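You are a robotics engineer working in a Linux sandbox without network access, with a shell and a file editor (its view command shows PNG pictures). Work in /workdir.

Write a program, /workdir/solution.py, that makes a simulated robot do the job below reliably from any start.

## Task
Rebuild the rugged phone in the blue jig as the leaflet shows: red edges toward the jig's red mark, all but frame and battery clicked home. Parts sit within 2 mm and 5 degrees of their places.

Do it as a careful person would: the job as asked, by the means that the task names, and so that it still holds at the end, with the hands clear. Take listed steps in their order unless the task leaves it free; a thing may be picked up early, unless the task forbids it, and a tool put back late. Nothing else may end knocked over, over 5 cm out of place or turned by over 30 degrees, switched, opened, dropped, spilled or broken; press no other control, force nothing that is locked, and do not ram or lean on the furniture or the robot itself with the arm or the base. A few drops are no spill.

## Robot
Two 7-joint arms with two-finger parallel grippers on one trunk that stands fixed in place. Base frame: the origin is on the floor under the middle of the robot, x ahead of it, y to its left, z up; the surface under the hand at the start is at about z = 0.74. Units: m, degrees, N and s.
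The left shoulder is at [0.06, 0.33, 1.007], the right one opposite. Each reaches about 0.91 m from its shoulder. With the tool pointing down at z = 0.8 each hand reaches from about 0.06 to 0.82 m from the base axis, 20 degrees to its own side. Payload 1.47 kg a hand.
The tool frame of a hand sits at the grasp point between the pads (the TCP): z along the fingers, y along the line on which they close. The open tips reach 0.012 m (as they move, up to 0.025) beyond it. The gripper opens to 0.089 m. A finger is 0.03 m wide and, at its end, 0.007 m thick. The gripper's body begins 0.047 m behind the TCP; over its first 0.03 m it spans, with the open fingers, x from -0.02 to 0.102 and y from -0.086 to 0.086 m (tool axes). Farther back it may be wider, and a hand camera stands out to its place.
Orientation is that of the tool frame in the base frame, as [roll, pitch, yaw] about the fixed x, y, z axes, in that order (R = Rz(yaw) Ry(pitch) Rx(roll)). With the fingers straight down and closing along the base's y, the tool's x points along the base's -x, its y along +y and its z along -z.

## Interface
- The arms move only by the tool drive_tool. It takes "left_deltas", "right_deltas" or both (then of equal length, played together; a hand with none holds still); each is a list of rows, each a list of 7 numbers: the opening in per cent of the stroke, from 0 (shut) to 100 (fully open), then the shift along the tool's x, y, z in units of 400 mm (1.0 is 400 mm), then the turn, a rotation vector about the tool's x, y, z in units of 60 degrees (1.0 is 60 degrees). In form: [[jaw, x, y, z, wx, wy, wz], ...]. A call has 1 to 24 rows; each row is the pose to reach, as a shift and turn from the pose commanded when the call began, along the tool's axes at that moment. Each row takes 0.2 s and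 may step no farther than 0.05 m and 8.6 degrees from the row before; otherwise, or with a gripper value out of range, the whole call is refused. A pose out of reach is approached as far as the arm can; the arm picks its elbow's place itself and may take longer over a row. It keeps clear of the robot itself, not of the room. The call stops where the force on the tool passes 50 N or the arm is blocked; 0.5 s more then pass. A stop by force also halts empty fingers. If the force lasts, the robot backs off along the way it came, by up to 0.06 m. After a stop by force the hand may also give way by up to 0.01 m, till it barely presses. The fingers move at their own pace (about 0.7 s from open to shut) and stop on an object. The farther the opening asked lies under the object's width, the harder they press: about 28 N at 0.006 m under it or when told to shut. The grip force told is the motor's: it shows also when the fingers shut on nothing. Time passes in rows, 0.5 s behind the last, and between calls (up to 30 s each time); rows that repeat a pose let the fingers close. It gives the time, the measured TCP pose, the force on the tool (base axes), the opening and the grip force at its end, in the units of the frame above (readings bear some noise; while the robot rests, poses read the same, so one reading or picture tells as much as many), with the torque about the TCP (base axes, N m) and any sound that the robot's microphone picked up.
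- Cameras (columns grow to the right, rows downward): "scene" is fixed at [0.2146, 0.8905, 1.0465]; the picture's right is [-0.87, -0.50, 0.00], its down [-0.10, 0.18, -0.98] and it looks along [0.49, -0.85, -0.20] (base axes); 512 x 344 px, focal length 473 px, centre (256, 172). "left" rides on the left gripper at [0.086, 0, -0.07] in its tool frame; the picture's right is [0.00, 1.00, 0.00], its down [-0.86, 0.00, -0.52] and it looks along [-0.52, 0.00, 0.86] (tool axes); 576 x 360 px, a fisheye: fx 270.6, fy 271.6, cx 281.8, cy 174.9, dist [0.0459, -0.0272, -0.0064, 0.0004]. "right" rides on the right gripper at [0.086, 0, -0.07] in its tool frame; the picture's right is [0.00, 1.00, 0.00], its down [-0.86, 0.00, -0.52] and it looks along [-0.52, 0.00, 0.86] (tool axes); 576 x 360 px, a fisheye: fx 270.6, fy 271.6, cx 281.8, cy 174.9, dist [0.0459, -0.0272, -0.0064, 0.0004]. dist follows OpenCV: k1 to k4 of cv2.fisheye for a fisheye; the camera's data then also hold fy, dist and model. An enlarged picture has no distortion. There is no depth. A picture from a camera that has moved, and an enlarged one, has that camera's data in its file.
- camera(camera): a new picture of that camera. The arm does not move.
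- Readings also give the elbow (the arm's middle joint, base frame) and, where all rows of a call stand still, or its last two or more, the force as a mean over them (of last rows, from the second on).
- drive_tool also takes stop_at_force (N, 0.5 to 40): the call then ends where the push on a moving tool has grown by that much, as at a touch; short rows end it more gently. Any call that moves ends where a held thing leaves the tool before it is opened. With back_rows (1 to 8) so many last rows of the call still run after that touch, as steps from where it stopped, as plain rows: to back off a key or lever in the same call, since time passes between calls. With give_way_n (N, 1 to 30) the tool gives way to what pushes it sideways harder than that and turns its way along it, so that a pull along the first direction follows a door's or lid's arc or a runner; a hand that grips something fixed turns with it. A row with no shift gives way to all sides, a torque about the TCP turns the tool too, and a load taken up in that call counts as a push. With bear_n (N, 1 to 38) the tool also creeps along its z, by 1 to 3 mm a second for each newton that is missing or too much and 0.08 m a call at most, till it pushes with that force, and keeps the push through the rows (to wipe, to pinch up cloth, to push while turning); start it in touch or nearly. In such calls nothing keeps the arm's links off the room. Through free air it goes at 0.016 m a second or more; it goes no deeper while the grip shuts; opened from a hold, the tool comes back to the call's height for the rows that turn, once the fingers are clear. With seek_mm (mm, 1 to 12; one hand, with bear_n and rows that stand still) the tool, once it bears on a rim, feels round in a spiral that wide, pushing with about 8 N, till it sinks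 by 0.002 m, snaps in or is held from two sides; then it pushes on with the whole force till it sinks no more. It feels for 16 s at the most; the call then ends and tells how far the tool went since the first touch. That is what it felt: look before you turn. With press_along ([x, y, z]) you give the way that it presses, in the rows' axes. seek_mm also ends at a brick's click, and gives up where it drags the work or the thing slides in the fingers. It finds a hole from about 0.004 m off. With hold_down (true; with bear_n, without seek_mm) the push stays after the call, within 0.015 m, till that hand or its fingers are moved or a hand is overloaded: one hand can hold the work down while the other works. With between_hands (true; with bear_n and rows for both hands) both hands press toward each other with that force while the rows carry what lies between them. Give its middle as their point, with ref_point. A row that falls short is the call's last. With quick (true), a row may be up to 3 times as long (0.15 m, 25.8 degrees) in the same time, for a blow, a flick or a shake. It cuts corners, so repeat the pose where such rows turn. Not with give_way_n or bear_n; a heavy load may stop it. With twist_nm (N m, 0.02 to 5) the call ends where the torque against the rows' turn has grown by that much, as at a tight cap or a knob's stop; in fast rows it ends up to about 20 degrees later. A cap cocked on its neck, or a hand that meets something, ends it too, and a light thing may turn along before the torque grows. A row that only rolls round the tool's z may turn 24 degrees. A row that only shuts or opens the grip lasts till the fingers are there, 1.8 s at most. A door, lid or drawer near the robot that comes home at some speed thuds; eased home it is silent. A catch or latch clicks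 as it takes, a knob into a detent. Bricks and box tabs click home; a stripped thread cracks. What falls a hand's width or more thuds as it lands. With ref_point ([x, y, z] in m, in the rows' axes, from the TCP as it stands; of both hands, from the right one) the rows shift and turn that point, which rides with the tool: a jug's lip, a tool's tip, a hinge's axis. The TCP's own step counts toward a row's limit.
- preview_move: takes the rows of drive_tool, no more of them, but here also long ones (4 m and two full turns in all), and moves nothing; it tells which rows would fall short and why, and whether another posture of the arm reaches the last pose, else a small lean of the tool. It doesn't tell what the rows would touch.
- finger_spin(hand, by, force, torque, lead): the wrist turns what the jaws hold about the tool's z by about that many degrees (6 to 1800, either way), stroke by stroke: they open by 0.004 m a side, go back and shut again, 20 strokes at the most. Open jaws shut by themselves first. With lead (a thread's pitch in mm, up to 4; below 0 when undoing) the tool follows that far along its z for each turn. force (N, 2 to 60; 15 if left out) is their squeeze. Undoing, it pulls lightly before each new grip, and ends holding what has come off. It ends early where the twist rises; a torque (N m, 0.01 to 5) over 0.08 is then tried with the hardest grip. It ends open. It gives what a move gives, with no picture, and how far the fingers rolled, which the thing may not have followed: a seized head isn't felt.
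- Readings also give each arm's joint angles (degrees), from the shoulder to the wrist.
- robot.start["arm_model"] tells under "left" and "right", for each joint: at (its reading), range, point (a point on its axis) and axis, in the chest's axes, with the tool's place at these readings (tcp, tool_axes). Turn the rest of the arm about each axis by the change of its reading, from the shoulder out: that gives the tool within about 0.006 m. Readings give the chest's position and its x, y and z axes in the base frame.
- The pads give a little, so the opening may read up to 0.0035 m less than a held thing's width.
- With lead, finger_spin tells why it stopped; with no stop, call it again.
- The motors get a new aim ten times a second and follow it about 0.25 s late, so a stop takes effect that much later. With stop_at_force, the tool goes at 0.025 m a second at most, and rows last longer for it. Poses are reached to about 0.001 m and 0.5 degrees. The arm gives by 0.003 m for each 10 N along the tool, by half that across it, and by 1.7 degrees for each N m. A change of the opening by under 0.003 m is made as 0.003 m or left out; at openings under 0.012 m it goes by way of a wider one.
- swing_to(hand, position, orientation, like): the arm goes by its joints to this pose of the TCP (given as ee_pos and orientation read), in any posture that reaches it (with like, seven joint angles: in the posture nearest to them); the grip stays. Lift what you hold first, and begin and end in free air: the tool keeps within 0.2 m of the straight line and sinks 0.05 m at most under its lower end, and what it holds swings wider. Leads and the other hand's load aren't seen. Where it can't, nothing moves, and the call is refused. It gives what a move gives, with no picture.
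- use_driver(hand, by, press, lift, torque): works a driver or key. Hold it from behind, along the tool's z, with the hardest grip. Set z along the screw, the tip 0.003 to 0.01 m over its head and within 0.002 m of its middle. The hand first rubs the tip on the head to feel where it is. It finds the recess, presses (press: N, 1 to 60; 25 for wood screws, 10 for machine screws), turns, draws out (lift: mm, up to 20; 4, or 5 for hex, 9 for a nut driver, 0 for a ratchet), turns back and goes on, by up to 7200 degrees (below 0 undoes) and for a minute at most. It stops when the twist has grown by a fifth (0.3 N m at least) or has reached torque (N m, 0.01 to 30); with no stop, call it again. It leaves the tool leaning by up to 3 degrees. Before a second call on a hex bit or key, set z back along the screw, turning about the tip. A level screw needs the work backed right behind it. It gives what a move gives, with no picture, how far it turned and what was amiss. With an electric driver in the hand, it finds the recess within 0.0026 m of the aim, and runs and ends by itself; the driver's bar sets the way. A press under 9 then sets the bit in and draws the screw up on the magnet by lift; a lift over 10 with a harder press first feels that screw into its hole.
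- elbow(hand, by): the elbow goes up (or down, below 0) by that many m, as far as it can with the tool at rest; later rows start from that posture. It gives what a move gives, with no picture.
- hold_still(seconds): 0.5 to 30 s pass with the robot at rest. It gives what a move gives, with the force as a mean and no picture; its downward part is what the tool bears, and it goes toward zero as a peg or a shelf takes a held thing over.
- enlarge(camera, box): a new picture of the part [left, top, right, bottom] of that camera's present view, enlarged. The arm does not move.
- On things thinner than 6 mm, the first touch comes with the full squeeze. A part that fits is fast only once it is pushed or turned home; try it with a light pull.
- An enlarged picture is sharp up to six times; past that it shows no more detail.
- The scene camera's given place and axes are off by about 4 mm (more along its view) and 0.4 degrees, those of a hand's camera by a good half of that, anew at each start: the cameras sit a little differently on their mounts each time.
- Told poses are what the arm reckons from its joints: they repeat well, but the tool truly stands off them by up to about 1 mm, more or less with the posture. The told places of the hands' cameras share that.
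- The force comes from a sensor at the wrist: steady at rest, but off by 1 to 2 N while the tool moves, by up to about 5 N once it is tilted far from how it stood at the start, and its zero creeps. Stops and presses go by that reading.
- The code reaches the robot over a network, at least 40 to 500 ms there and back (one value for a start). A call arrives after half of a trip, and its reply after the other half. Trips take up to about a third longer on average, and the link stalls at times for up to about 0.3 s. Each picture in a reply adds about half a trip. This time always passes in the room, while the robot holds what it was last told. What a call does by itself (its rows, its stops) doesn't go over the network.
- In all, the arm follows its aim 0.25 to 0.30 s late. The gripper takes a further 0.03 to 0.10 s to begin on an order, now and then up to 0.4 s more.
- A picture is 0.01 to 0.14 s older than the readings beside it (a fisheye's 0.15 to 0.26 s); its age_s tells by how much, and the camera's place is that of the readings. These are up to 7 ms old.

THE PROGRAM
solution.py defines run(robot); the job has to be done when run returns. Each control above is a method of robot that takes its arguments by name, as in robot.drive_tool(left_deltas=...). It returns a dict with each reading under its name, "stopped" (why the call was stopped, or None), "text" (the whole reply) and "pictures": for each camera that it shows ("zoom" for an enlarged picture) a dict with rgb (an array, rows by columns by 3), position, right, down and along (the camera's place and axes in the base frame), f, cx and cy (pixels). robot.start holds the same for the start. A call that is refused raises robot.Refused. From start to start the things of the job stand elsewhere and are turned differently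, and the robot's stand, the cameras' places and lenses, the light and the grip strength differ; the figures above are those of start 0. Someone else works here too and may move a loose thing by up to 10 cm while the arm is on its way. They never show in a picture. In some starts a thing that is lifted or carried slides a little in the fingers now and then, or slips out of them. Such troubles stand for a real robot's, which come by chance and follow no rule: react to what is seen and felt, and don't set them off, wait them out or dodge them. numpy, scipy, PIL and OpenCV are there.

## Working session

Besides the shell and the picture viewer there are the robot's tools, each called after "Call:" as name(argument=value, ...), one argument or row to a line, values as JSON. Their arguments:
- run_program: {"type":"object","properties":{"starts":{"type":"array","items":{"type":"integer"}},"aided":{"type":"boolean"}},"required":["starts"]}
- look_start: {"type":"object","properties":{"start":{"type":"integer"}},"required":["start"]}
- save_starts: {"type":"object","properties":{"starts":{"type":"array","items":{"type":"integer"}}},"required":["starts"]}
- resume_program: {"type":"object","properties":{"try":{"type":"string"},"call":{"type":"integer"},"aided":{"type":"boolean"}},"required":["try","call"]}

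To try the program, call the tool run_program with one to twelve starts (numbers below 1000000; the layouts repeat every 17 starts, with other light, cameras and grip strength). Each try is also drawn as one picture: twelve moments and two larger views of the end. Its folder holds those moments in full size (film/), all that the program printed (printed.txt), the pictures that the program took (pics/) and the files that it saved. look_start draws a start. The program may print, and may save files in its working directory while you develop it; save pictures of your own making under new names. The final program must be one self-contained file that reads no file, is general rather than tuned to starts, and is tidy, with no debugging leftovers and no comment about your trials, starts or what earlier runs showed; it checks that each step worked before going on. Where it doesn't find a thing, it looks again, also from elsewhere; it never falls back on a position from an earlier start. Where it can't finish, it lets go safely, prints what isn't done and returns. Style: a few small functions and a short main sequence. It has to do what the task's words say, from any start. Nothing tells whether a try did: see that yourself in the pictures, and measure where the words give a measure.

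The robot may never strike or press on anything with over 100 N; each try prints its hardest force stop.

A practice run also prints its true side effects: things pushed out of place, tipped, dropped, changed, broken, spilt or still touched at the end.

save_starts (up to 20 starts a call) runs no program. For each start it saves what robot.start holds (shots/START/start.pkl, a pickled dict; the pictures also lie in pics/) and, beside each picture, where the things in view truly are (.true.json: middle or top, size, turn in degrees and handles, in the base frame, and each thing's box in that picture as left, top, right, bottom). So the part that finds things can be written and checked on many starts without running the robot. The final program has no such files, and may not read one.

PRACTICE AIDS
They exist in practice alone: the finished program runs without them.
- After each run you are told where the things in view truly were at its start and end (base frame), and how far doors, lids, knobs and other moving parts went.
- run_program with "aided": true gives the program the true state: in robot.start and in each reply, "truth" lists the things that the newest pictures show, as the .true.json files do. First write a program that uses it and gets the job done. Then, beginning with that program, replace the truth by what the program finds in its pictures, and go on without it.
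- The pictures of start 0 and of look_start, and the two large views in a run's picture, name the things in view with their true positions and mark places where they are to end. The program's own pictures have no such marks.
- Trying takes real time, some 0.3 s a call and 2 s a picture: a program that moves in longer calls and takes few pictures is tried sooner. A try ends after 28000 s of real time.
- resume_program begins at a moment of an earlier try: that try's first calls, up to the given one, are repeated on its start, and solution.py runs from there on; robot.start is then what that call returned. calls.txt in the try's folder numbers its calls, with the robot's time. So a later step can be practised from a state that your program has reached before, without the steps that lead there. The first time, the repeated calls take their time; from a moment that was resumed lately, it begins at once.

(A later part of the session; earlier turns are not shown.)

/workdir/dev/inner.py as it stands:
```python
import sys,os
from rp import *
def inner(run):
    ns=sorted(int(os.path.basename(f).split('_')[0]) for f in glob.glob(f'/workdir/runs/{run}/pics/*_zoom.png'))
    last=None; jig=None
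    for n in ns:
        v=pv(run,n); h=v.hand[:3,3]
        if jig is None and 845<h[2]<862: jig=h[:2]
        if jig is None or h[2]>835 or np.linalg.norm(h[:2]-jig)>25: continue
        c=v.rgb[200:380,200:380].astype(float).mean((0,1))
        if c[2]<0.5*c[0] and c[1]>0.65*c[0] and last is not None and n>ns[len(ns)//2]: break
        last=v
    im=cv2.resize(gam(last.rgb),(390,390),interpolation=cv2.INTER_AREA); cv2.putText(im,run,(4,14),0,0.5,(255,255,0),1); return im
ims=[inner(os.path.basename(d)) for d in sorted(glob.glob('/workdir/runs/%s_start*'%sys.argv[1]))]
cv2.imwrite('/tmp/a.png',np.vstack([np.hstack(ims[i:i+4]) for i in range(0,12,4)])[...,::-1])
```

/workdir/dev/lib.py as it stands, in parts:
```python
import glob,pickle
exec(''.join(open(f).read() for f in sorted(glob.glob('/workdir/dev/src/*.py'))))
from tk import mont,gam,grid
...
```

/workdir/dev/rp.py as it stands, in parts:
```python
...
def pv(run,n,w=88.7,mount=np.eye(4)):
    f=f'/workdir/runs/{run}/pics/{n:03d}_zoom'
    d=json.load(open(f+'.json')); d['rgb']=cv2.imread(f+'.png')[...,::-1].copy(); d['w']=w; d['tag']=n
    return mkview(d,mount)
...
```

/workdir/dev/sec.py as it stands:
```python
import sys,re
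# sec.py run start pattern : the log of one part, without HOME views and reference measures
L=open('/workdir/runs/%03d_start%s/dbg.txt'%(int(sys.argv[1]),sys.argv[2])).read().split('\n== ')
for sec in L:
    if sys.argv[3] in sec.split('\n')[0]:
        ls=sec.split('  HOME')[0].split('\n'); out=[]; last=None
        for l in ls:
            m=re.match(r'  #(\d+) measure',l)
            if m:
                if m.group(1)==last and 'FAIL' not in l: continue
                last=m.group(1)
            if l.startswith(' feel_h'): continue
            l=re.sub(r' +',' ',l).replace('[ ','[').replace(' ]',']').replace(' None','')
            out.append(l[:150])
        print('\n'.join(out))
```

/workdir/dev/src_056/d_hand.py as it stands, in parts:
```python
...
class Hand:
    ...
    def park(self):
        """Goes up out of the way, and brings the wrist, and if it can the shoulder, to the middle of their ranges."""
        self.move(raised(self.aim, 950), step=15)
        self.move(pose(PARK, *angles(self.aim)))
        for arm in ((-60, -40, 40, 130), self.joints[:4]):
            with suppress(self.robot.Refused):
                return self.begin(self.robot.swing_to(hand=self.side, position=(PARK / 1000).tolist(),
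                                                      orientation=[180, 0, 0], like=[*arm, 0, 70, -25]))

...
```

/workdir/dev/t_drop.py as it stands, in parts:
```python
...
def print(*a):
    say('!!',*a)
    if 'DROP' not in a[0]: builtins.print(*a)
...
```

Call:
run_program(
  starts=[85,86,87,88,89,90,91,92,93,94,95,96],
)

```text
start 85: the program ran to its end; ended at 1348 s after 741 calls; force stops 0; side effects: none; picture: runs/058_start85/film.png
truly, at the start (base frame, m): screen frame middle [0.678, 0.17, 0.744], turned -92.0 degrees; thick battery middle [0.71, 0.03, 0.755], turned -89.0 degrees; logic board middle [0.535, 0.027, 0.753], turned -89.0 degrees; charging board middle [0.62, 0.028, 0.753], turned -89.0 degrees; main camera middle [0.56, 0.428, 0.754], turned -97.0 degrees; wide camera middle [0.554, 0.376, 0.754], turned -97.0 degrees; earpiece middle [0.615, 0.421, 0.754], turned -97.0 degrees; large shield middle [0.609, 0.369, 0.753], turned -97.0 degrees; small shield middle [0.671, 0.414, 0.753], turned -97.0 degrees; loudspeaker middle [0.665, 0.363, 0.754], turned -97.0 degrees; vibration motor middle [0.727, 0.407, 0.754], turned -97.0 degrees; back shell middle [0.779, 0.19, 0.747], turned -95.0 degrees; lens cover middle [0.72, 0.356, 0.753], turned -97.0 degrees; finger sensor middle [0.782, 0.401, 0.753], turned -97.0 degrees; card hatch middle [0.776, 0.349, 0.753], turned -97.0 degrees; microscope head middle [0.614, -0.085, 0.8], turned -90.0 degrees
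truly, at the end (base frame, m): screen frame middle [0.575, 0.21, 0.756], turned -90.0 degrees; thick battery middle [0.576, 0.199, 0.762], turned -90.0 degrees; logic board middle [0.575, 0.254, 0.761], turned -90.0 degrees; charging board middle [0.575, 0.155, 0.761], turned -90.0 degrees; main camera middle [0.589, 0.267, 0.765], turned -90.0 degrees; large shield middle [0.586, 0.242, 0.764], turned -90.0 degrees; small shield middle [0.56, 0.242, 0.764], turned -90.0 degrees; loudspeaker middle [0.586, 0.155, 0.765], turned -90.0 degrees; back shell middle [0.575, 0.21, 0.765], turned -90.0 degrees; lens cover middle [0.581, 0.267, 0.774], turned -90.0 degrees; finger sensor middle [0.575, 0.236, 0.774], turned -88.0 degrees; card hatch middle [0.575, 0.164, 0.774], turned -90.0 degrees; eyepiece middle [0.39, -0.274, 0.765], turned -90.0 degrees; eyepiece middle [0.39, -0.334, 0.765], turned -90.0 degrees; pillar cap middle [0.305, -0.32, 0.748], turned -90.0 degrees; stop collar middle [0.305, -0.255, 0.747], turned -90.0 degrees

start 86: the program ran to its end; ended at 1347 s after 698 calls; force stops 0; side effects: none; picture: runs/058_start86/film.png
truly, at the start (base frame, m): screen frame middle [0.433, 0.227, 0.744], turned 110.0 degrees; thick battery middle [0.749, 0.031, 0.755], turned -89.0 degrees; logic board middle [0.574, 0.03, 0.753], turned -89.0 degrees; charging board middle [0.659, 0.03, 0.753], turned -89.0 degrees; main camera middle [0.552, 0.416, 0.754], turned -88.0 degrees; wide camera middle [0.554, 0.365, 0.754], turned -88.0 degrees; earpiece middle [0.608, 0.419, 0.754], turned -88.0 degrees; large shield middle [0.61, 0.367, 0.753], turned -88.0 degrees; small shield middle [0.664, 0.421, 0.753], turned -88.0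 degrees; loudspeaker middle [0.666, 0.369, 0.754], turned -88.0 degrees; vibration motor middle [0.72, 0.423, 0.754], turned -88.0 degrees; back shell middle [0.709, 0.196, 0.747], turned -119.0 degrees; lens cover middle [0.721, 0.371, 0.753], turned -88.0 degrees; finger sensor middle [0.775, 0.425, 0.753], turned -88.0 degrees; card hatch middle [0.777, 0.373, 0.753], turned -88.0 degrees; microscope head middle [0.614, -0.085, 0.8], turned -90.0 degrees
truly, at the end (base frame, m): screen frame middle [0.575, 0.21, 0.756], turned -90.0 degrees; thick battery middle [0.575, 0.2, 0.762], turned -90.0 degrees; logic board middle [0.575, 0.254, 0.761], turned -90.0 degrees; charging board middle [0.575, 0.155, 0.761], turned -90.0 degrees; main camera middle [0.589, 0.267, 0.765], turned -90.0 degrees; large shield middle [0.586, 0.242, 0.764], turned -90.0 degrees; small shield middle [0.56, 0.242, 0.764], turned -90.0 degrees; loudspeaker middle [0.586, 0.155, 0.765], turned -89.0 degrees; back shell middle [0.575, 0.21, 0.765], turned -90.0 degrees; lens cover middle [0.581, 0.267, 0.774], turned -89.0 degrees; finger sensor middle [0.575, 0.236, 0.774], turned -91.0 degrees; card hatch middle [0.575, 0.164, 0.774], turned -90.0 degrees; eyepiece middle [0.39, -0.274, 0.765], turned -90.0 degrees; eyepiece middle [0.39, -0.334, 0.765], turned -90.0 degrees; pillar cap middle [0.305, -0.32, 0.748], turned -90.0 degrees; stop collar middle [0.305, -0.255, 0.747], turned -90.0 degrees

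start 87: the program ran to its end; ended at 1347 s after 668 calls; force stops 0; side effects: none; picture: runs/058_start87/film.png
truly, at the start (base frame, m): screen frame middle [0.687, 0.177, 0.744], turned 100.0 degrees; thick battery middle [0.75, 0.03, 0.755], turned -89.0 degrees; logic board middle [0.575, 0.028, 0.753], turned -89.0 degrees; charging board middle [0.66, 0.029, 0.753], turned -89.0 degrees; main camera middle [0.493, 0.412, 0.754], turned -96.0 degrees; wide camera middle [0.488, 0.36, 0.754], turned -96.0 degrees; earpiece middle [0.549, 0.406, 0.754], turned -96.0 degrees; large shield middle [0.543, 0.354, 0.753], turned -96.0 degrees; small shield middle [0.604, 0.4, 0.753], turned -96.0 degrees; loudspeaker middle [0.599, 0.348, 0.754], turned -96.0 degrees; back shell middle [0.786, 0.195, 0.747], turned -82.0 degrees; lens cover middle [0.655, 0.342, 0.753], turned -96.0 degrees; card hatch middle [0.71, 0.336, 0.753], turned -96.0 degrees; microscope head middle [0.614, -0.085, 0.8], turned -90.0 degrees; stage clip middle [0.374, -0.17, 0.759], turned 180.0 degrees; pot lid middle [0.525, 0.55, 0.744], turned -90.0 degrees
truly, at the end (base frame, m): screen frame middle [0.575, 0.21, 0.756], turned -90.0 degrees; thick battery middle [0.576, 0.199, 0.762], turned -90.0 degrees; logic board middle [0.575, 0.254, 0.761], turned -90.0 degrees; charging board middle [0.575, 0.155, 0.761], turned -90.0 degrees; main camera middle [0.589, 0.267, 0.765], turned -90.0 degrees; wide camera middle [0.572, 0.267, 0.765], turned -89.0 degrees; large shield middle [0.586, 0.242, 0.764], turned -90.0 degrees; small shield middle [0.56, 0.242, 0.764], turned -89.0 degrees; loudspeaker middle [0.586, 0.155, 0.765], turned -90.0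 degrees; back shell middle [0.575, 0.21, 0.765], turned -90.0 degrees; lens cover middle [0.581, 0.267, 0.774], turned -90.0 degrees; finger sensor middle [0.575, 0.236, 0.774], turned -92.0 degrees; card hatch middle [0.576, 0.164, 0.774], turned -90.0 degrees; eyepiece middle [0.39, -0.274, 0.765], turned -90.0 degrees; eyepiece middle [0.39, -0.334, 0.765], turned -90.0 degrees; pillar cap middle [0.305, -0.32, 0.748], turned -90.0 degrees

start 88: the program ran to its end; ended at 1412 s after 666 calls; force stops 0; side effects: none; picture: runs/058_start88/film.png
truly, at the start (base frame, m): screen frame middle [0.628, 0.201, 0.744], turned -92.0 degrees; thick battery middle [0.692, 0.048, 0.755], turned -83.0 degrees; logic board middle [0.518, 0.028, 0.753], turned -83.0 degrees; charging board middle [0.603, 0.038, 0.753], turned -83.0 degrees; main camera middle [0.484, 0.419, 0.754], turned -96.0 degrees; wide camera middle [0.479, 0.368, 0.754], turned -96.0 degrees; earpiece middle [0.54, 0.413, 0.754], turned -96.0 degrees; large shield middle [0.535, 0.362, 0.753], turned -96.0 degrees; small shield middle [0.596, 0.408, 0.753], turned -96.0 degrees; loudspeaker middle [0.59, 0.356, 0.754], turned -96.0 degrees; back shell middle [0.721, 0.193, 0.747], turned -81.0 degrees; lens cover middle [0.646, 0.35, 0.753], turned -96.0 degrees; card hatch middle [0.702, 0.344, 0.753], turned -96.0 degrees; screw pot middle [0.506, 0.497, 0.752], turned -90.0 degrees; pot lid middle [0.475, 0.55, 0.744], turned -90.0 degrees; pot lid middle [0.536, 0.55, 0.744], turned -90.0 degrees
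truly, at the end (base frame, m): screen frame middle [0.525, 0.21, 0.756], turned -90.0 degrees; thick battery middle [0.526, 0.199, 0.762], turned -90.0 degrees; logic board middle [0.525, 0.254, 0.761], turned -90.0 degrees; charging board middle [0.525, 0.155, 0.761], turned -90.0 degrees; main camera middle [0.539, 0.267, 0.765], turned -90.0 degrees; wide camera middle [0.523, 0.267, 0.765], turned -90.0 degrees; earpiece middle [0.508, 0.267, 0.765], turned -90.0 degrees; large shield middle [0.536, 0.242, 0.764], turned -89.0 degrees; small shield middle [0.51, 0.242, 0.764], turned -90.0 degrees; loudspeaker middle [0.536, 0.155, 0.765], turned -90.0 degrees; back shell middle [0.525, 0.21, 0.765], turned -90.0 degrees; lens cover middle [0.531, 0.267, 0.774], turned -90.0 degrees; finger sensor middle [0.525, 0.236, 0.774], turned -93.0 degrees; card hatch middle [0.525, 0.164, 0.774], turned -91.0 degrees; eyepiece middle [0.34, -0.274, 0.765], turned -90.0 degrees; eyepiece middle [0.34, -0.334, 0.765], turned -90.0 degrees
small shield: it does not lie loose where it was seen

start 89: the program ran to its end; ended at 1104 s after 649 calls; force stops 0; side effects: none; picture: runs/058_start89/film.png
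truly, at the start (base frame, m): screen frame middle [0.644, 0.23, 0.744], turned -94.0 degrees; thick battery middle [0.682, 0.026, 0.755], turned -94.0 degrees; logic board middle [0.508, 0.038, 0.753], turned -94.0 degrees; charging board middle [0.593, 0.032, 0.753], turned -94.0 degrees; main camera middle [0.439, 0.416, 0.754], turned -91.0 degrees; wide camera middle [0.438, 0.364, 0.754], turned -91.0 degrees; earpiece middle [0.495, 0.415, 0.754], turned -91.0 degrees; large shield middle [0.494, 0.363, 0.753], turned -91.0 degrees; small shield middle [0.551, 0.414, 0.753], turned -91.0 degrees; loudspeaker middle [0.55, 0.362, 0.754], turned -91.0 degrees; vibration motor middle [0.607, 0.413, 0.754], turned -91.0 degrees; back shell middle [0.737, 0.209, 0.747], turned -86.0 degrees; lens cover middle [0.606, 0.361, 0.753], turned -91.0 degrees; finger sensor middle [0.663, 0.412, 0.753], turned -91.0 degrees; card hatch middle [0.662, 0.36, 0.753], turned -91.0 degrees; screw pot middle [0.506, 0.497, 0.752], turned -90.0 degrees
truly, at the end (base frame, m): screen frame middle [0.525, 0.21, 0.756], turned -90.0 degrees; thick battery middle [0.525, 0.2, 0.762], turned -90.0 degrees; logic board middle [0.525, 0.254, 0.761], turned -90.0 degrees; charging board middle [0.525, 0.155, 0.761], turned -90.0 degrees; main camera middle [0.539, 0.267, 0.765], turned -90.0 degrees; wide camera middle [0.522, 0.267, 0.765], turned -90.0 degrees; earpiece middle [0.508, 0.267, 0.765], turned -90.0 degrees; large shield middle [0.536, 0.242, 0.764], turned -90.0 degrees; small shield middle [0.51, 0.242, 0.764], turned -90.0 degrees; loudspeaker middle [0.536, 0.155, 0.765], turned -90.0 degrees; back shell middle [0.525, 0.21, 0.765], turned -90.0 degrees;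 lens cover middle [0.531, 0.267, 0.774], turned -90.0 degrees; finger sensor middle [0.525, 0.236, 0.774], turned -91.0 degrees; card hatch middle [0.525, 0.164, 0.774], turned -91.0 degrees; eyepiece middle [0.34, -0.274, 0.765], turned -90.0 degrees; eyepiece middle [0.34, -0.334, 0.765], turned -90.0 degrees
thick battery: the hand was stopped on its way

start 90: the program ran to its end; ended at 1647 s after 708 calls; force stops 0; side effects: none; picture: runs/058_start90/film.png
truly, at the start (base frame, m): screen frame middle [0.692, 0.264, 0.744], turned -91.0 degrees; thick battery middle [0.725, 0.079, 0.755], turned -93.0 degrees; logic board middle [0.551, 0.089, 0.753], turned -93.0 degrees; charging board middle [0.635, 0.085, 0.753], turned -93.0 degrees; main camera middle [0.536, 0.48, 0.754], turned -94.0 degrees; wide camera middle [0.533, 0.428, 0.754], turned -94.0 degrees; earpiece middle [0.592, 0.476, 0.754], turned -94.0 degrees; large shield middle [0.589, 0.424, 0.753], turned -94.0 degrees; small shield middle [0.648, 0.472, 0.753], turned -94.0 degrees; loudspeaker middle [0.645, 0.421, 0.754], turned -94.0 degrees; back shell middle [0.78, 0.26, 0.747], turned -90.0 degrees; lens cover middle [0.701, 0.417, 0.753], turned -94.0 degrees; finger sensor middle [0.76, 0.465, 0.753], turned -94.0 degrees; card hatch middle [0.757, 0.414, 0.753], turned -94.0 degrees; microscope head middle [0.614, -0.035, 0.8], turned -90.0 degrees; stage clip middle [0.374, -0.12, 0.759], turned 180.0 degrees
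truly, at the end (base frame, m): screen frame middle [0.575, 0.26, 0.756], turned -90.0 degrees; thick battery middle [0.575, 0.25, 0.762], turned -90.0 degrees; logic board middle [0.575, 0.304, 0.761], turned -90.0 degrees; charging board middle [0.575, 0.205, 0.761], turned -90.0 degrees; main camera middle [0.589, 0.317, 0.765], turned -90.0 degrees; large shield middle [0.586, 0.292, 0.764], turned -90.0 degrees; small shield middle [0.56, 0.292, 0.764], turned -91.0 degrees; loudspeaker middle [0.586, 0.205, 0.765], turned -91.0 degrees; back shell middle [0.575, 0.26, 0.765], turned -90.0 degrees; lens cover middle [0.581, 0.317, 0.774], turned -90.0 degrees; finger sensor middle [0.575, 0.286, 0.774], turned -89.0 degrees; card hatch middle [0.575, 0.214, 0.774], turned -90.0 degrees; eyepiece middle [0.39, -0.284, 0.765], turned -90.0 degrees; pillar cap middle [0.305, -0.27, 0.748], turned -90.0 degrees; eyepiece middle [0.39, -0.224, 0.765], turned -90.0 degrees; stop collar middle [0.305, -0.205, 0.747], turned -90.0 degrees

start 91: the program ran to its end; ended at 1156 s after 643 calls; force stops 0; side effects: none; picture: runs/058_start91/film.png
truly, at the start (base frame, m): screen frame middle [0.418, 0.213, 0.744], turned 59.0 degrees; thick battery middle [0.671, 0.028, 0.755], turned -89.0 degrees; logic board middle [0.496, 0.025, 0.753], turned -89.0 degrees; charging board middle [0.581, 0.026, 0.753], turned -89.0 degrees; main camera middle [0.487, 0.429, 0.754], turned -91.0 degrees; wide camera middle [0.487, 0.377, 0.754], turned -91.0 degrees; earpiece middle [0.543, 0.429, 0.754], turned -91.0 degrees; large shield middle [0.543, 0.377, 0.753], turned -91.0 degrees; small shield middle [0.599, 0.428, 0.753], turned -91.0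 degrees; loudspeaker middle [0.599, 0.376, 0.754], turned -91.0 degrees; back shell middle [0.712, 0.249, 0.747], turned -95.0 degrees; lens cover middle [0.655, 0.375, 0.753], turned -91.0 degrees; finger sensor middle [0.711, 0.426, 0.753], turned -91.0 degrees; card hatch middle [0.711, 0.374, 0.753], turned -91.0 degrees; microscope head middle [0.564, -0.085, 0.8], turned -90.0 degrees; narrow parts board middle [0.586, 0.027, 0.745], turned -89.0 degrees
truly, at the end (base frame, m): screen frame middle [0.525, 0.21, 0.756], turned -90.0 degrees; thick battery middle [0.525, 0.2, 0.762], turned -90.0 degrees; logic board middle [0.525, 0.254, 0.761], turned -90.0 degrees; charging board middle [0.525, 0.155, 0.761], turned -90.0 degrees; main camera middle [0.539, 0.267, 0.765], turned -90.0 degrees; large shield middle [0.536, 0.242, 0.764], turned -90.0 degrees; small shield middle [0.51, 0.242, 0.764], turned -88.0 degrees; loudspeaker middle [0.536, 0.155, 0.765], turned -90.0 degrees; back shell middle [0.525, 0.21, 0.765], turned -90.0 degrees; lens cover middle [0.531, 0.267, 0.774], turned -89.0 degrees; finger sensor middle [0.525, 0.236, 0.774], turned -90.0 degrees; card hatch middle [0.525, 0.164, 0.774], turned -90.0 degrees; eyepiece middle [0.34, -0.274, 0.765], turned -90.0 degrees; eyepiece middle [0.34, -0.334, 0.765], turned -90.0 degrees; stage clip middle [0.324, -0.216, 0.759], turned -180.0 degrees; screw pot middle [0.506, 0.497, 0.752], turned -90.0 degrees

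start 92: the program ran to its end; ended at 1481 s after 813 calls; force stops 0; side effects: none; picture: runs/058_start92/film.png
truly, at the start (base frame, m): screen frame middle [0.646, 0.206, 0.744], turned 87.0 degrees; thick battery middle [0.709, 0.039, 0.755], turned -91.0 degrees; logic board middle [0.534, 0.041, 0.753], turned -91.0 degrees; charging board middle [0.619, 0.04, 0.753], turned -91.0 degrees; main camera middle [0.502, 0.411, 0.754], turned -91.0 degrees; wide camera middle [0.501, 0.359, 0.754], turned -91.0 degrees; earpiece middle [0.558, 0.41, 0.754], turned -91.0 degrees; large shield middle [0.557, 0.358, 0.753], turned -91.0 degrees; small shield middle [0.614, 0.409, 0.753], turned -91.0 degrees; loudspeaker middle [0.613, 0.357, 0.754], turned -91.0 degrees; back shell middle [0.728, 0.213, 0.747], turned -91.0 degrees; lens cover middle [0.669, 0.356, 0.753], turned -91.0 degrees; finger sensor middle [0.726, 0.406, 0.753], turned -91.0 degrees; card hatch middle [0.725, 0.354, 0.753], turned -91.0 degrees; microscope head middle [0.564, -0.085, 0.8], turned -90.0 degrees; pot lid middle [0.475, 0.55, 0.744], turned -90.0 degrees
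truly, at the end (base frame, m): screen frame middle [0.525, 0.209, 0.756], turned -90.0 degrees; thick battery middle [0.525, 0.199, 0.762], turned -90.0 degrees; logic board middle [0.525, 0.253, 0.761], turned -90.0 degrees; charging board middle [0.525, 0.154, 0.761], turned -90.0 degrees; main camera middle [0.539, 0.266, 0.765], turned -90.0 degrees; wide camera middle [0.523, 0.267, 0.765], turned -90.0 degrees; earpiece middle [0.508, 0.267, 0.765], turned -90.0 degrees; large shield middle [0.536, 0.241, 0.764], turned -91.0 degrees; small shield middle [0.51, 0.242, 0.764], turned -90.0 degrees; loudspeaker middle [0.536, 0.154, 0.765], turned -90.0 degrees; back shell middle [0.525, 0.209, 0.765], turned -90.0 degrees; lens cover middle [0.531, 0.266, 0.774], turned -90.0 degrees; finger sensor middle [0.525, 0.235, 0.774], turned -91.0 degrees; card hatch middle [0.525, 0.163, 0.774], turned -90.0 degrees; eyepiece middle [0.34, -0.274, 0.765], turned -90.0 degrees; eyepiece middle [0.34, -0.334, 0.765], turned -90.0 degrees
charging board: the hand was stopped on its way
charging board: it does not lie loose where it was seen

start 93: the program ran to its end; ended at 1591 s after 751 calls; force stops 0; side effects: none; picture: runs/058_start93/film.png
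truly, at the start (base frame, m): screen frame middle [0.694, 0.241, 0.744], turned -80.0 degrees; thick battery middle [0.772, 0.087, 0.755], turned -86.0 degrees; logic board middle [0.597, 0.074, 0.753], turned -86.0 degrees; charging board middle [0.682, 0.08, 0.753], turned -86.0 degrees; main camera middle [0.562, 0.483, 0.754], turned -92.0 degrees; wide camera middle [0.56, 0.431, 0.754], turned -92.0 degrees; earpiece middle [0.618, 0.482, 0.754], turned -92.0 degrees; large shield middle [0.616, 0.43, 0.753], turned -92.0 degrees; small shield middle [0.674, 0.48, 0.753], turned -92.0 degrees; loudspeaker middle [0.672, 0.428, 0.754], turned -92.0 degrees; back shell middle [0.796, 0.277, 0.747], turned -96.0 degrees; lens cover middle [0.728, 0.426, 0.753], turned -92.0 degrees; finger sensor middle [0.786, 0.477, 0.753], turned -92.0 degrees; card hatch middle [0.784, 0.425, 0.753], turned -92.0 degrees; stage clip middle [0.374, -0.12, 0.759], turned 180.0 degrees; stage clip middle [0.374, -0.166, 0.759], turned 180.0 degrees
truly, at the end (base frame, m): screen frame middle [0.576, 0.26, 0.756], turned -90.0 degrees; thick battery middle [0.576, 0.25, 0.762], turned -90.0 degrees; logic board middle [0.576, 0.304, 0.761], turned -90.0 degrees; charging board middle [0.576, 0.205, 0.761], turned -90.0 degrees; main camera middle [0.59, 0.317, 0.765], turned -90.0 degrees; large shield middle [0.587, 0.292, 0.764], turned -90.0 degrees; loudspeaker middle [0.587, 0.205, 0.765], turned -91.0 degrees; back shell middle [0.576, 0.26, 0.765], turned -90.0 degrees; lens cover middle [0.582, 0.317, 0.774], turned -89.0 degrees; finger sensor middle [0.576, 0.286, 0.774], turned -93.0 degrees; card hatch middle [0.576, 0.214, 0.774], turned -90.0 degrees; eyepiece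 middle [0.39, -0.284, 0.765], turned -90.0 degrees; pillar cap middle [0.305, -0.27, 0.748], turned -90.0 degrees; eyepiece middle [0.39, -0.224, 0.765], turned -90.0 degrees; stop collar middle [0.305, -0.205, 0.747], turned -90.0 degrees; stage clip middle [0.374, -0.166, 0.759], turned 180.0 degrees

start 94: the program ran to its end; ended at 1567 s after 809 calls; force stops 0; side effects: none; picture: runs/058_start94/film.png
truly, at the start (base frame, m): screen frame middle [0.44, 0.231, 0.744], turned -57.0 degrees; thick battery middle [0.755, 0.07, 0.755], turned -90.0 degrees; logic board middle [0.58, 0.07, 0.753], turned -90.0 degrees; charging board middle [0.665, 0.07, 0.753], turned -90.0 degrees; main camera middle [0.563, 0.469, 0.754], turned -87.0 degrees; wide camera middle [0.566, 0.417, 0.754], turned -87.0 degrees; earpiece middle [0.619, 0.471, 0.754], turned -87.0 degrees; large shield middle [0.622, 0.419, 0.753], turned -87.0 degrees; small shield middle [0.675, 0.474, 0.753], turned -87.0 degrees; loudspeaker middle [0.678, 0.422, 0.754], turned -87.0 degrees; back shell middle [0.709, 0.222, 0.747], turned -28.0 degrees; lens cover middle [0.734, 0.425, 0.753], turned -87.0 degrees; finger sensor middle [0.787, 0.48, 0.753], turned -87.0 degrees; card hatch middle [0.789, 0.428, 0.753], turned -87.0 degrees; microscope head middle [0.614, -0.035, 0.8], turned -90.0 degrees; stage clip middle [0.374, -0.12, 0.759], turned 180.0 degrees
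truly, at the end (base frame, m): screen frame middle [0.575, 0.26, 0.756], turned -90.0 degrees; thick battery middle [0.576, 0.25, 0.762], turned -90.0 degrees; logic board middle [0.575, 0.304, 0.761], turned -90.0 degrees; charging board middle [0.575, 0.205, 0.761], turned -90.0 degrees; main camera middle [0.589, 0.317, 0.765], turned -91.0 degrees; large shield middle [0.586, 0.292, 0.764], turned -90.0 degrees; small shield middle [0.56, 0.292, 0.764], turned -90.0 degrees; loudspeaker middle [0.586, 0.205, 0.765], turned -90.0 degrees; back shell middle [0.575, 0.26, 0.765], turned -90.0 degrees; lens cover middle [0.581, 0.317, 0.774], turned -90.0 degrees; finger sensor middle [0.575, 0.286, 0.774], turned -92.0 degrees; card hatch middle [0.575, 0.214, 0.774], turned -90.0 degrees; eyepiece middle [0.39, -0.284, 0.765], turned -90.0 degrees; pillar cap middle [0.305, -0.27, 0.748], turned -90.0 degrees; eyepiece middle [0.39, -0.224, 0.765], turned -90.0 degrees; stop collar middle [0.305, -0.205, 0.747], turned -90.0 degrees
screen frame: the hand was stopped on its way
screen frame: it does not lie loose where it was seen

start 95: the program ran to its end; ended at 1459 s after 735 calls; force stops 0; side effects: none; picture: runs/058_start95/film.png
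truly, at the start (base frame, m): screen frame middle [0.689, 0.241, 0.744], turned -85.0 degrees; thick battery middle [0.708, 0.096, 0.755], turned -91.0 degrees; logic board middle [0.533, 0.099, 0.753], turned -91.0 degrees; charging board middle [0.618, 0.098, 0.753], turned -91.0 degrees; main camera middle [0.561, 0.487, 0.754], turned -90.0 degrees; wide camera middle [0.561, 0.435, 0.754], turned -90.0 degrees; earpiece middle [0.617, 0.487, 0.754], turned -90.0 degrees; large shield middle [0.617, 0.435, 0.753], turned -90.0 degrees; small shield middle [0.673, 0.487, 0.753], turned -90.0 degrees; loudspeaker middle [0.673, 0.435, 0.754], turned -90.0 degrees; vibration motor middle [0.729, 0.488, 0.754], turned -90.0 degrees; back shell middle [0.778, 0.296, 0.747], turned 91.0 degrees; lens cover middle [0.729, 0.436, 0.753], turned -90.0 degrees; finger sensor middle [0.785, 0.488, 0.753], turned -90.0 degrees; card hatch middle [0.785, 0.436, 0.753], turned -90.0 degrees; pot lid middle [0.525, 0.6, 0.744], turned -90.0 degrees
truly, at the end (base frame, m): screen frame middle [0.576, 0.26, 0.756], turned -90.0 degrees; thick battery middle [0.576, 0.249, 0.762], turned -90.0 degrees; logic board middle [0.576, 0.304, 0.761], turned -90.0 degrees; charging board middle [0.576, 0.205, 0.761], turned -90.0 degrees; main camera middle [0.59, 0.317, 0.765], turned -89.0 degrees; large shield middle [0.587, 0.292, 0.764], turned -90.0 degrees; small shield middle [0.561, 0.292, 0.764], turned -90.0 degrees; loudspeaker middle [0.587, 0.205, 0.765], turned -90.0 degrees; back shell middle [0.576, 0.26, 0.765], turned -90.0 degrees; lens cover middle [0.582, 0.317, 0.774], turned -90.0 degrees; finger sensor middle [0.576, 0.286, 0.774], turned -89.0 degrees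; card hatch middle [0.576, 0.214, 0.774], turned -90.0 degrees; eyepiece middle [0.39, -0.284, 0.765], turned -90.0 degrees; pillar cap middle [0.305, -0.27, 0.748], turned -90.0 degrees; eyepiece middle [0.39, -0.224, 0.765], turned -90.0 degrees; stop collar middle [0.305, -0.205, 0.747], turned -90.0 degrees

start 96: the program ran to its end; ended at 1302 s after 691 calls; force stops 0; side effects: none; picture: runs/058_start96/film.png
truly, at the start (base frame, m): screen frame middle [0.675, 0.263, 0.744], turned -90.0 degrees; thick battery middle [0.679, 0.126, 0.755], turned -91.0 degrees; logic board middle [0.504, 0.129, 0.753], turned -91.0 degrees; charging board middle [0.589, 0.128, 0.753], turned -91.0 degrees; main camera middle [0.565, 0.533, 0.754], turned -94.0 degrees; wide camera middle [0.561, 0.481, 0.754], turned -94.0 degrees; earpiece middle [0.621, 0.529, 0.754], turned -94.0 degrees; large shield middle [0.617, 0.477, 0.753], turned -94.0 degrees; small shield middle [0.677, 0.525, 0.753], turned -94.0 degrees; loudspeaker middle [0.673, 0.473, 0.754], turned -94.0 degrees; back shell middle [0.762, 0.291, 0.747], turned -95.0 degrees; lens cover middle [0.729, 0.469, 0.753], turned -94.0 degrees; finger sensor middle [0.789, 0.516, 0.753], turned -94.0 degrees; card hatch middle [0.785, 0.465, 0.753], turned -94.0 degrees; stage clip middle [0.374, -0.07, 0.759], turned 180.0 degrees; microscope head middle [0.614, 0.015, 0.8], turned -90.0 degrees
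truly, at the end (base frame, m): screen frame middle [0.575, 0.31, 0.756], turned -90.0 degrees; thick battery middle [0.576, 0.3, 0.762], turned -90.0 degrees; logic board middle [0.575, 0.354, 0.761], turned -90.0 degrees; charging board middle [0.575, 0.255, 0.761], turned -90.0 degrees; main camera middle [0.589, 0.368, 0.765], turned -89.0 degrees; earpiece middle [0.558, 0.367, 0.765], turned -90.0 degrees; large shield middle [0.587, 0.343, 0.764], turned -90.0 degrees; small shield middle [0.561, 0.342, 0.764], turned -89.0 degrees; loudspeaker middle [0.586, 0.256, 0.765], turned -90.0 degrees; back shell middle [0.575, 0.31, 0.765], turned -90.0 degrees; lens cover middle [0.581, 0.368, 0.774], turned -90.0 degrees; finger sensor middle [0.575, 0.336, 0.774], turned -89.0 degrees; card hatch middle [0.576, 0.264, 0.774], turned -90.0 degrees; eyepiece middle [0.39, -0.234, 0.765], turned -90.0 degrees; pillar cap middle [0.305, -0.22, 0.748], turned -90.0 degrees; eyepiece middle [0.39, -0.174, 0.765], turned -90.0 degrees
```

```bash
cd /workdir/dev; python inner.py 058; python - <<'E'
import cv2; a=cv2.imread('/tmp/a.png'); cv2.imwrite('/tmp/b.png',cv2.resize(a,(1040,780),interpolation=cv2.INTER_AREA))
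E
cat > /tmp/ev.py <<'E'
import sys,os; sys.path.insert(0,'/workdir/dev')
from rp import *
rows=[]
for run in ('057_start76','058_start88','058_start89','058_start92','058_start94'):
    ns=sorted(int(os.path.basename(f).split('_')[0]) for f in glob.glob(f'/workdir/runs/{run}/pics/*_zoom.png'))
    calls=[l.split() for l in open(f'/workdir/runs/{run}/calls.txt')]
    # picture index = call number counted with swing_to calls
    sw=[int(c[0]) for c in calls if c[-1]=='swing_to']; en=[int(c[0]) for c in calls if c[-1]=='enlarge']
    print(run,sw,len(en),len(ns))
    if len(en)!=len(ns): continue
    out=[]
    for s in [x for x in sw[:-1] if x>20][:3]:
        k=np.searchsorted(en,s)
        for n in ns[k-2:k+1]:
            v=pv(run,n); i=cv2.resize(gam(v.rgb),(170,170),interpolation=cv2.INTER_AREA); cv2.putText(i,'%s #%d'%(run[-2:],n),(4,14),0,0.45,(255,255,0),1); out.append(i)
    rows.append(np.hstack((out+[np.zeros((170,170,3),np.uint8)]*9)[:9]))
cv2.imwrite('/tmp/c.png',np.vstack(rows)[...,::-1])
E
python /tmp/ev.py
```

```text
057_start76 [6, 385, 555, 709, 773, 814] 150 150
058_start88 [6, 342, 373, 666] 106 106
058_start89 [6, 443, 649] 106 106
058_start92 [6, 159, 212, 273, 607, 813] 153 153
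058_start94 [6, 73, 93, 122, 549, 701, 764, 809] 125 125
```

View /tmp/b.png

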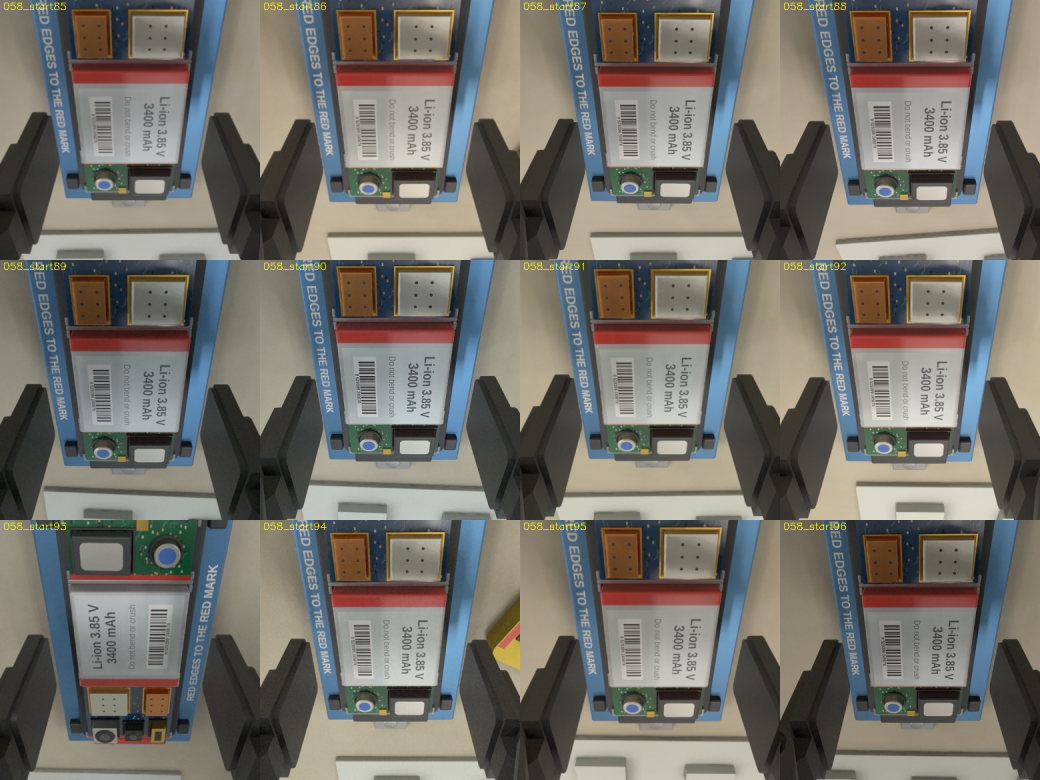

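View /tmp/c.png

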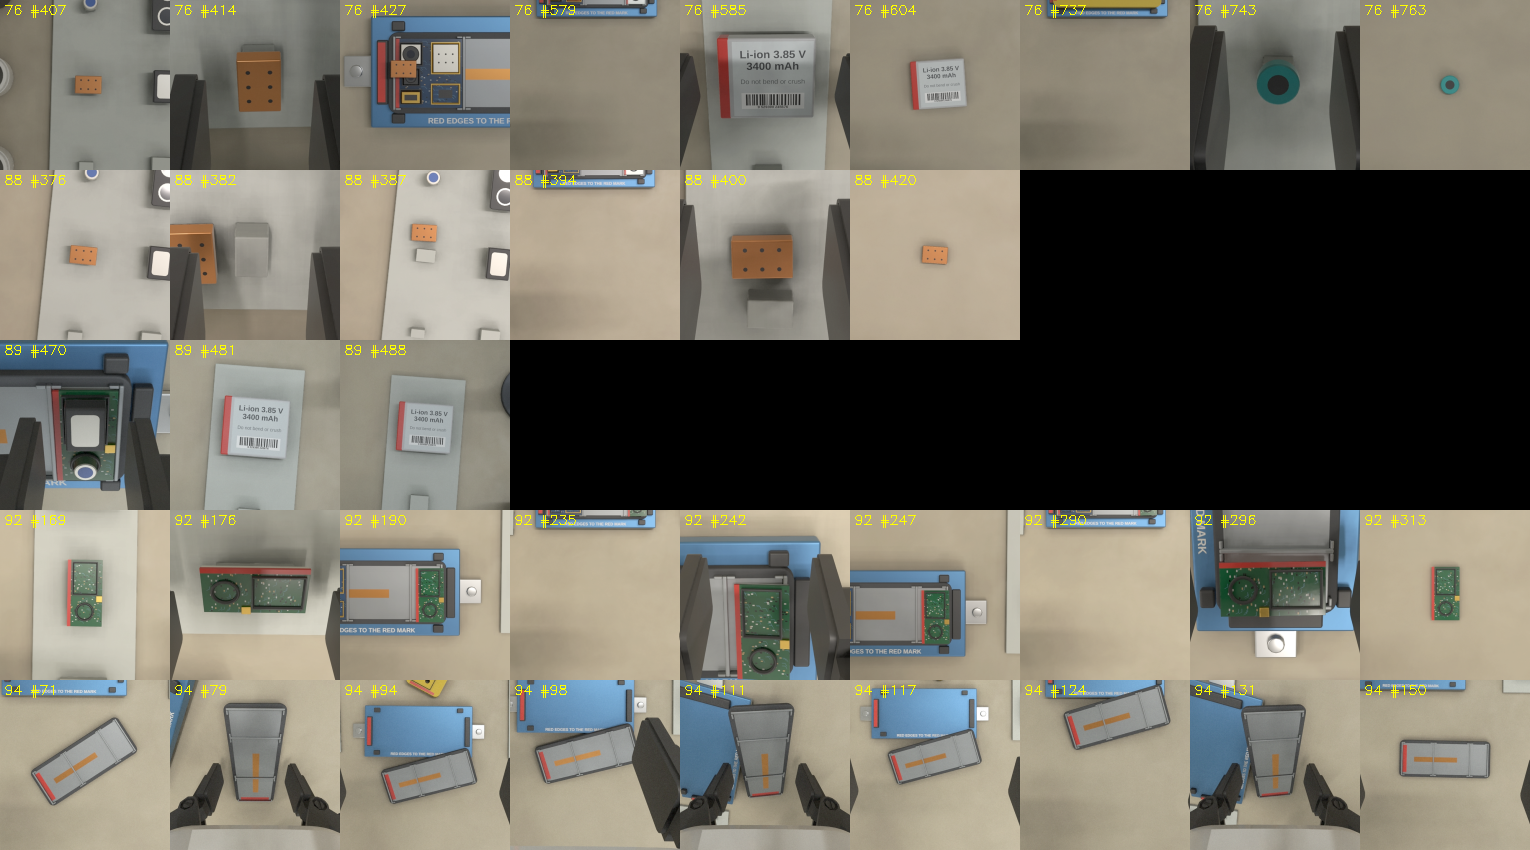

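```bash
cd /workdir; for s in 72 67; do python dev/sec.py 56 $s battery | cut -c1-200 | head -14; echo; done; sed -n 436,447p runs/058_start89/calls.txt | tr '\n' ';'; echo; grep -h -B2 "!!.*stopped on its way" runs/0[4-5]*/dbg.txt | grep -v "^--" | grep -v "left the\|leaves\|slipp" | grep "^    t" | cut -c1-190 | tail -20
```

```text
install thick battery t838 J [155. -29. -132. 118. -30. 45. 131.]
 rec #76 0.88 [682. 26. 751. 86.] | 0.32 [710. 34. 751. 86.]
 LOCATED upright [682. 26. 751. 86.]
 pick thick battery t843 J [157. -31. -113. 101. -61. 54. 69.] Grip(turn=0.0, lean=0.0)
 t849 [660.1 28. 878.5 56. 10.9 -0.2] F [0.4 -0.1 -0.2] w0.0
!! thick battery: the hand was stopped on its way
 t850 [660.2 29.6 886. 56. 10.9 -0.2] F [0.2 0.1 -0.5] w0.0
 parked [-49. -30. 30. 131. 15. 77. -26.]
 rec #77 0.83 [683. 26. 751. 87.] | 0.31 [708. 14. 751. -94.]
 LOCATED upright [683. 26. 751. 87.]
 loosen thick battery t862 J [-89. -32. 112. 105. 22. 35. 18.]
 rec #78 0.82 [683. 26. 751. 85.] | -1.12 [680. 23. 751. 177.]
 rec #79 0.80 [682. 26. 751. 85.] | -1.12 [680. 23. 751. 177.]
 stereo #79 1106 0 0 0 0 | 0 0 0 0 | 0 0 0 0

install thick battery t899 J [70. 32. -58. 121. 38. 48. 79.]
 rec #84 0.82 [629. 67. 751. 90.] | 0.34 [657. 53. 751. 1.]
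 LOCATED upright [629. 67. 751. 90.]
 pick thick battery t904 J [81. 18. -57. 111. 2. 31. 28.] Grip(turn=0.0, lean=0.0)
 t917 [628.9 66.8 784.5 89.9 -0. 0.1] F [0.9 -0.5 1.8] w0.0 touch
 z 751.40
 #85 measure [628.94 67.6 751.46 90.64 -0.08 -0.01] d [0.21 -0.15 0.06 0.57] 0.70 0.94
 held [0.2 0. -26.64 0. -0. 0.] w50.0 F [0.7 0.1 0.3] before [0.53 -0.26 1.2]
 place thick battery t927 J [58. 53. -47. 84. 42. 61. 92.]
 t933 [561. 186.5 803.4 90.6 -0.1 -0.1] F [0.4 -0.2 1.] w42.5 the held thing left the tool; the commanded pose is now the measured o
!! thick battery: the hand was stopped on its way
 parked [-49. -30. 30. 131. 15. 77. -26.]
 rec #86 0.69 [581. 177. 752. 76.] | 0.37 [594. 225. 752. -103.]
 LOCATED upright [581. 177. 752. 76.]

436 755.4 s drive_tool;437 756.2 s drive_tool;438 760.2 s drive_tool;439 760.3 s enlarge;440 766.2 s drive_tool;441 767.0 s drive_tool;442 770.0 s drive_tool;443 773.6 s swing_to;444 777.0 s drive_tool;445 777.0 s enlarge;446 779.5 s drive_tool;447 779.5 s enlarge;
    t985 [682.6  53.4 867.7  63.6   9.   -0.2] F [-0.4  0.6  0.9] w0.0 None
    t7 [ 385.9  402.7 1037.2  115.8   10.7   -0.2] F [-0.4  0.2 -0.3] w88.8 None
    t6 [ 386.4  406.7 1052.9  116.9   10.8    0. ] F [-0.1  0.3  0.1] w88.8 None
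    t1022 [ 585.2   86.9  819.  -174.8   20.    -0.2] F [-0.1  0.7  0. ] w0.0 None
    t967 [660.9  28.8 879.6  55.7  11.2  -0.2] F [-1.2  1.1  0.6] w0.0 None
    t163 [384.4 185.6 929.1 -32.5  43.2   0.3] F [-0.1 -0.2 -0.3] w0.0 None
    t174 [383.3 186.  927.8 -31.9  43.2  -0.1] F [-0.3  0.3 -0.4] w0.0 None
    t260 [348.9 184.3 947.3 -22.4  39.6   0.1] F [ 0.2 -0.3 -0.2] w0.0 None
    t270 [350.  184.2 944.7 -23.2  39.7  -0. ] F [ 0.2 -0.1 -0.1] w0.0 None
    t2934 [870.5 602.1 822.7   0.4  43.7  -0.5] F [-5.2  3.2  5.6] w0.0 touch
    t849 [660.1  28.  878.5  56.   10.9  -0.2] F [ 0.4 -0.1 -0.2] w0.0 None
```

```bash
cd /workdir; cmp solution.py runs/058_start96/solution.py && echo "same as tested"; grep -l "Stopped" runs/05[78]_*/printed.txt; python - <<'E'
import cv2,glob,numpy as np
ims=[]
for s in range(85,97):
    im=cv2.imread(f'/workdir/runs/058_start{s}/film.png')[600:1000,20:620]; im=cv2.resize(im,(360,240),interpolation=cv2.INTER_AREA); cv2.putText(im,str(s),(4,234),0,0.6,(0,255,0),2); ims.append(im)
cv2.imwrite('/tmp/a.png',np.vstack([np.hstack(ims[i:i+4]) for i in range(0,12,4)]))
E
```

```text
same as tested
```

View /tmp/a.png

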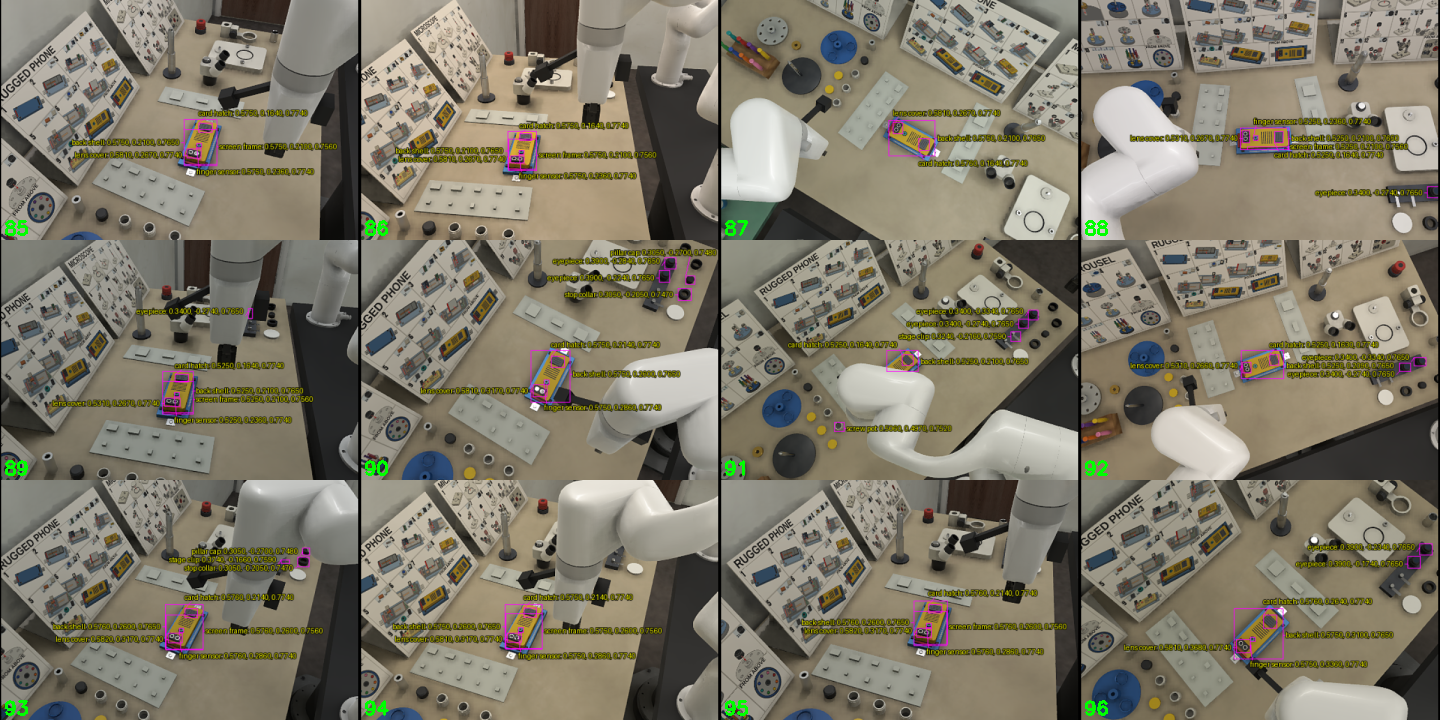

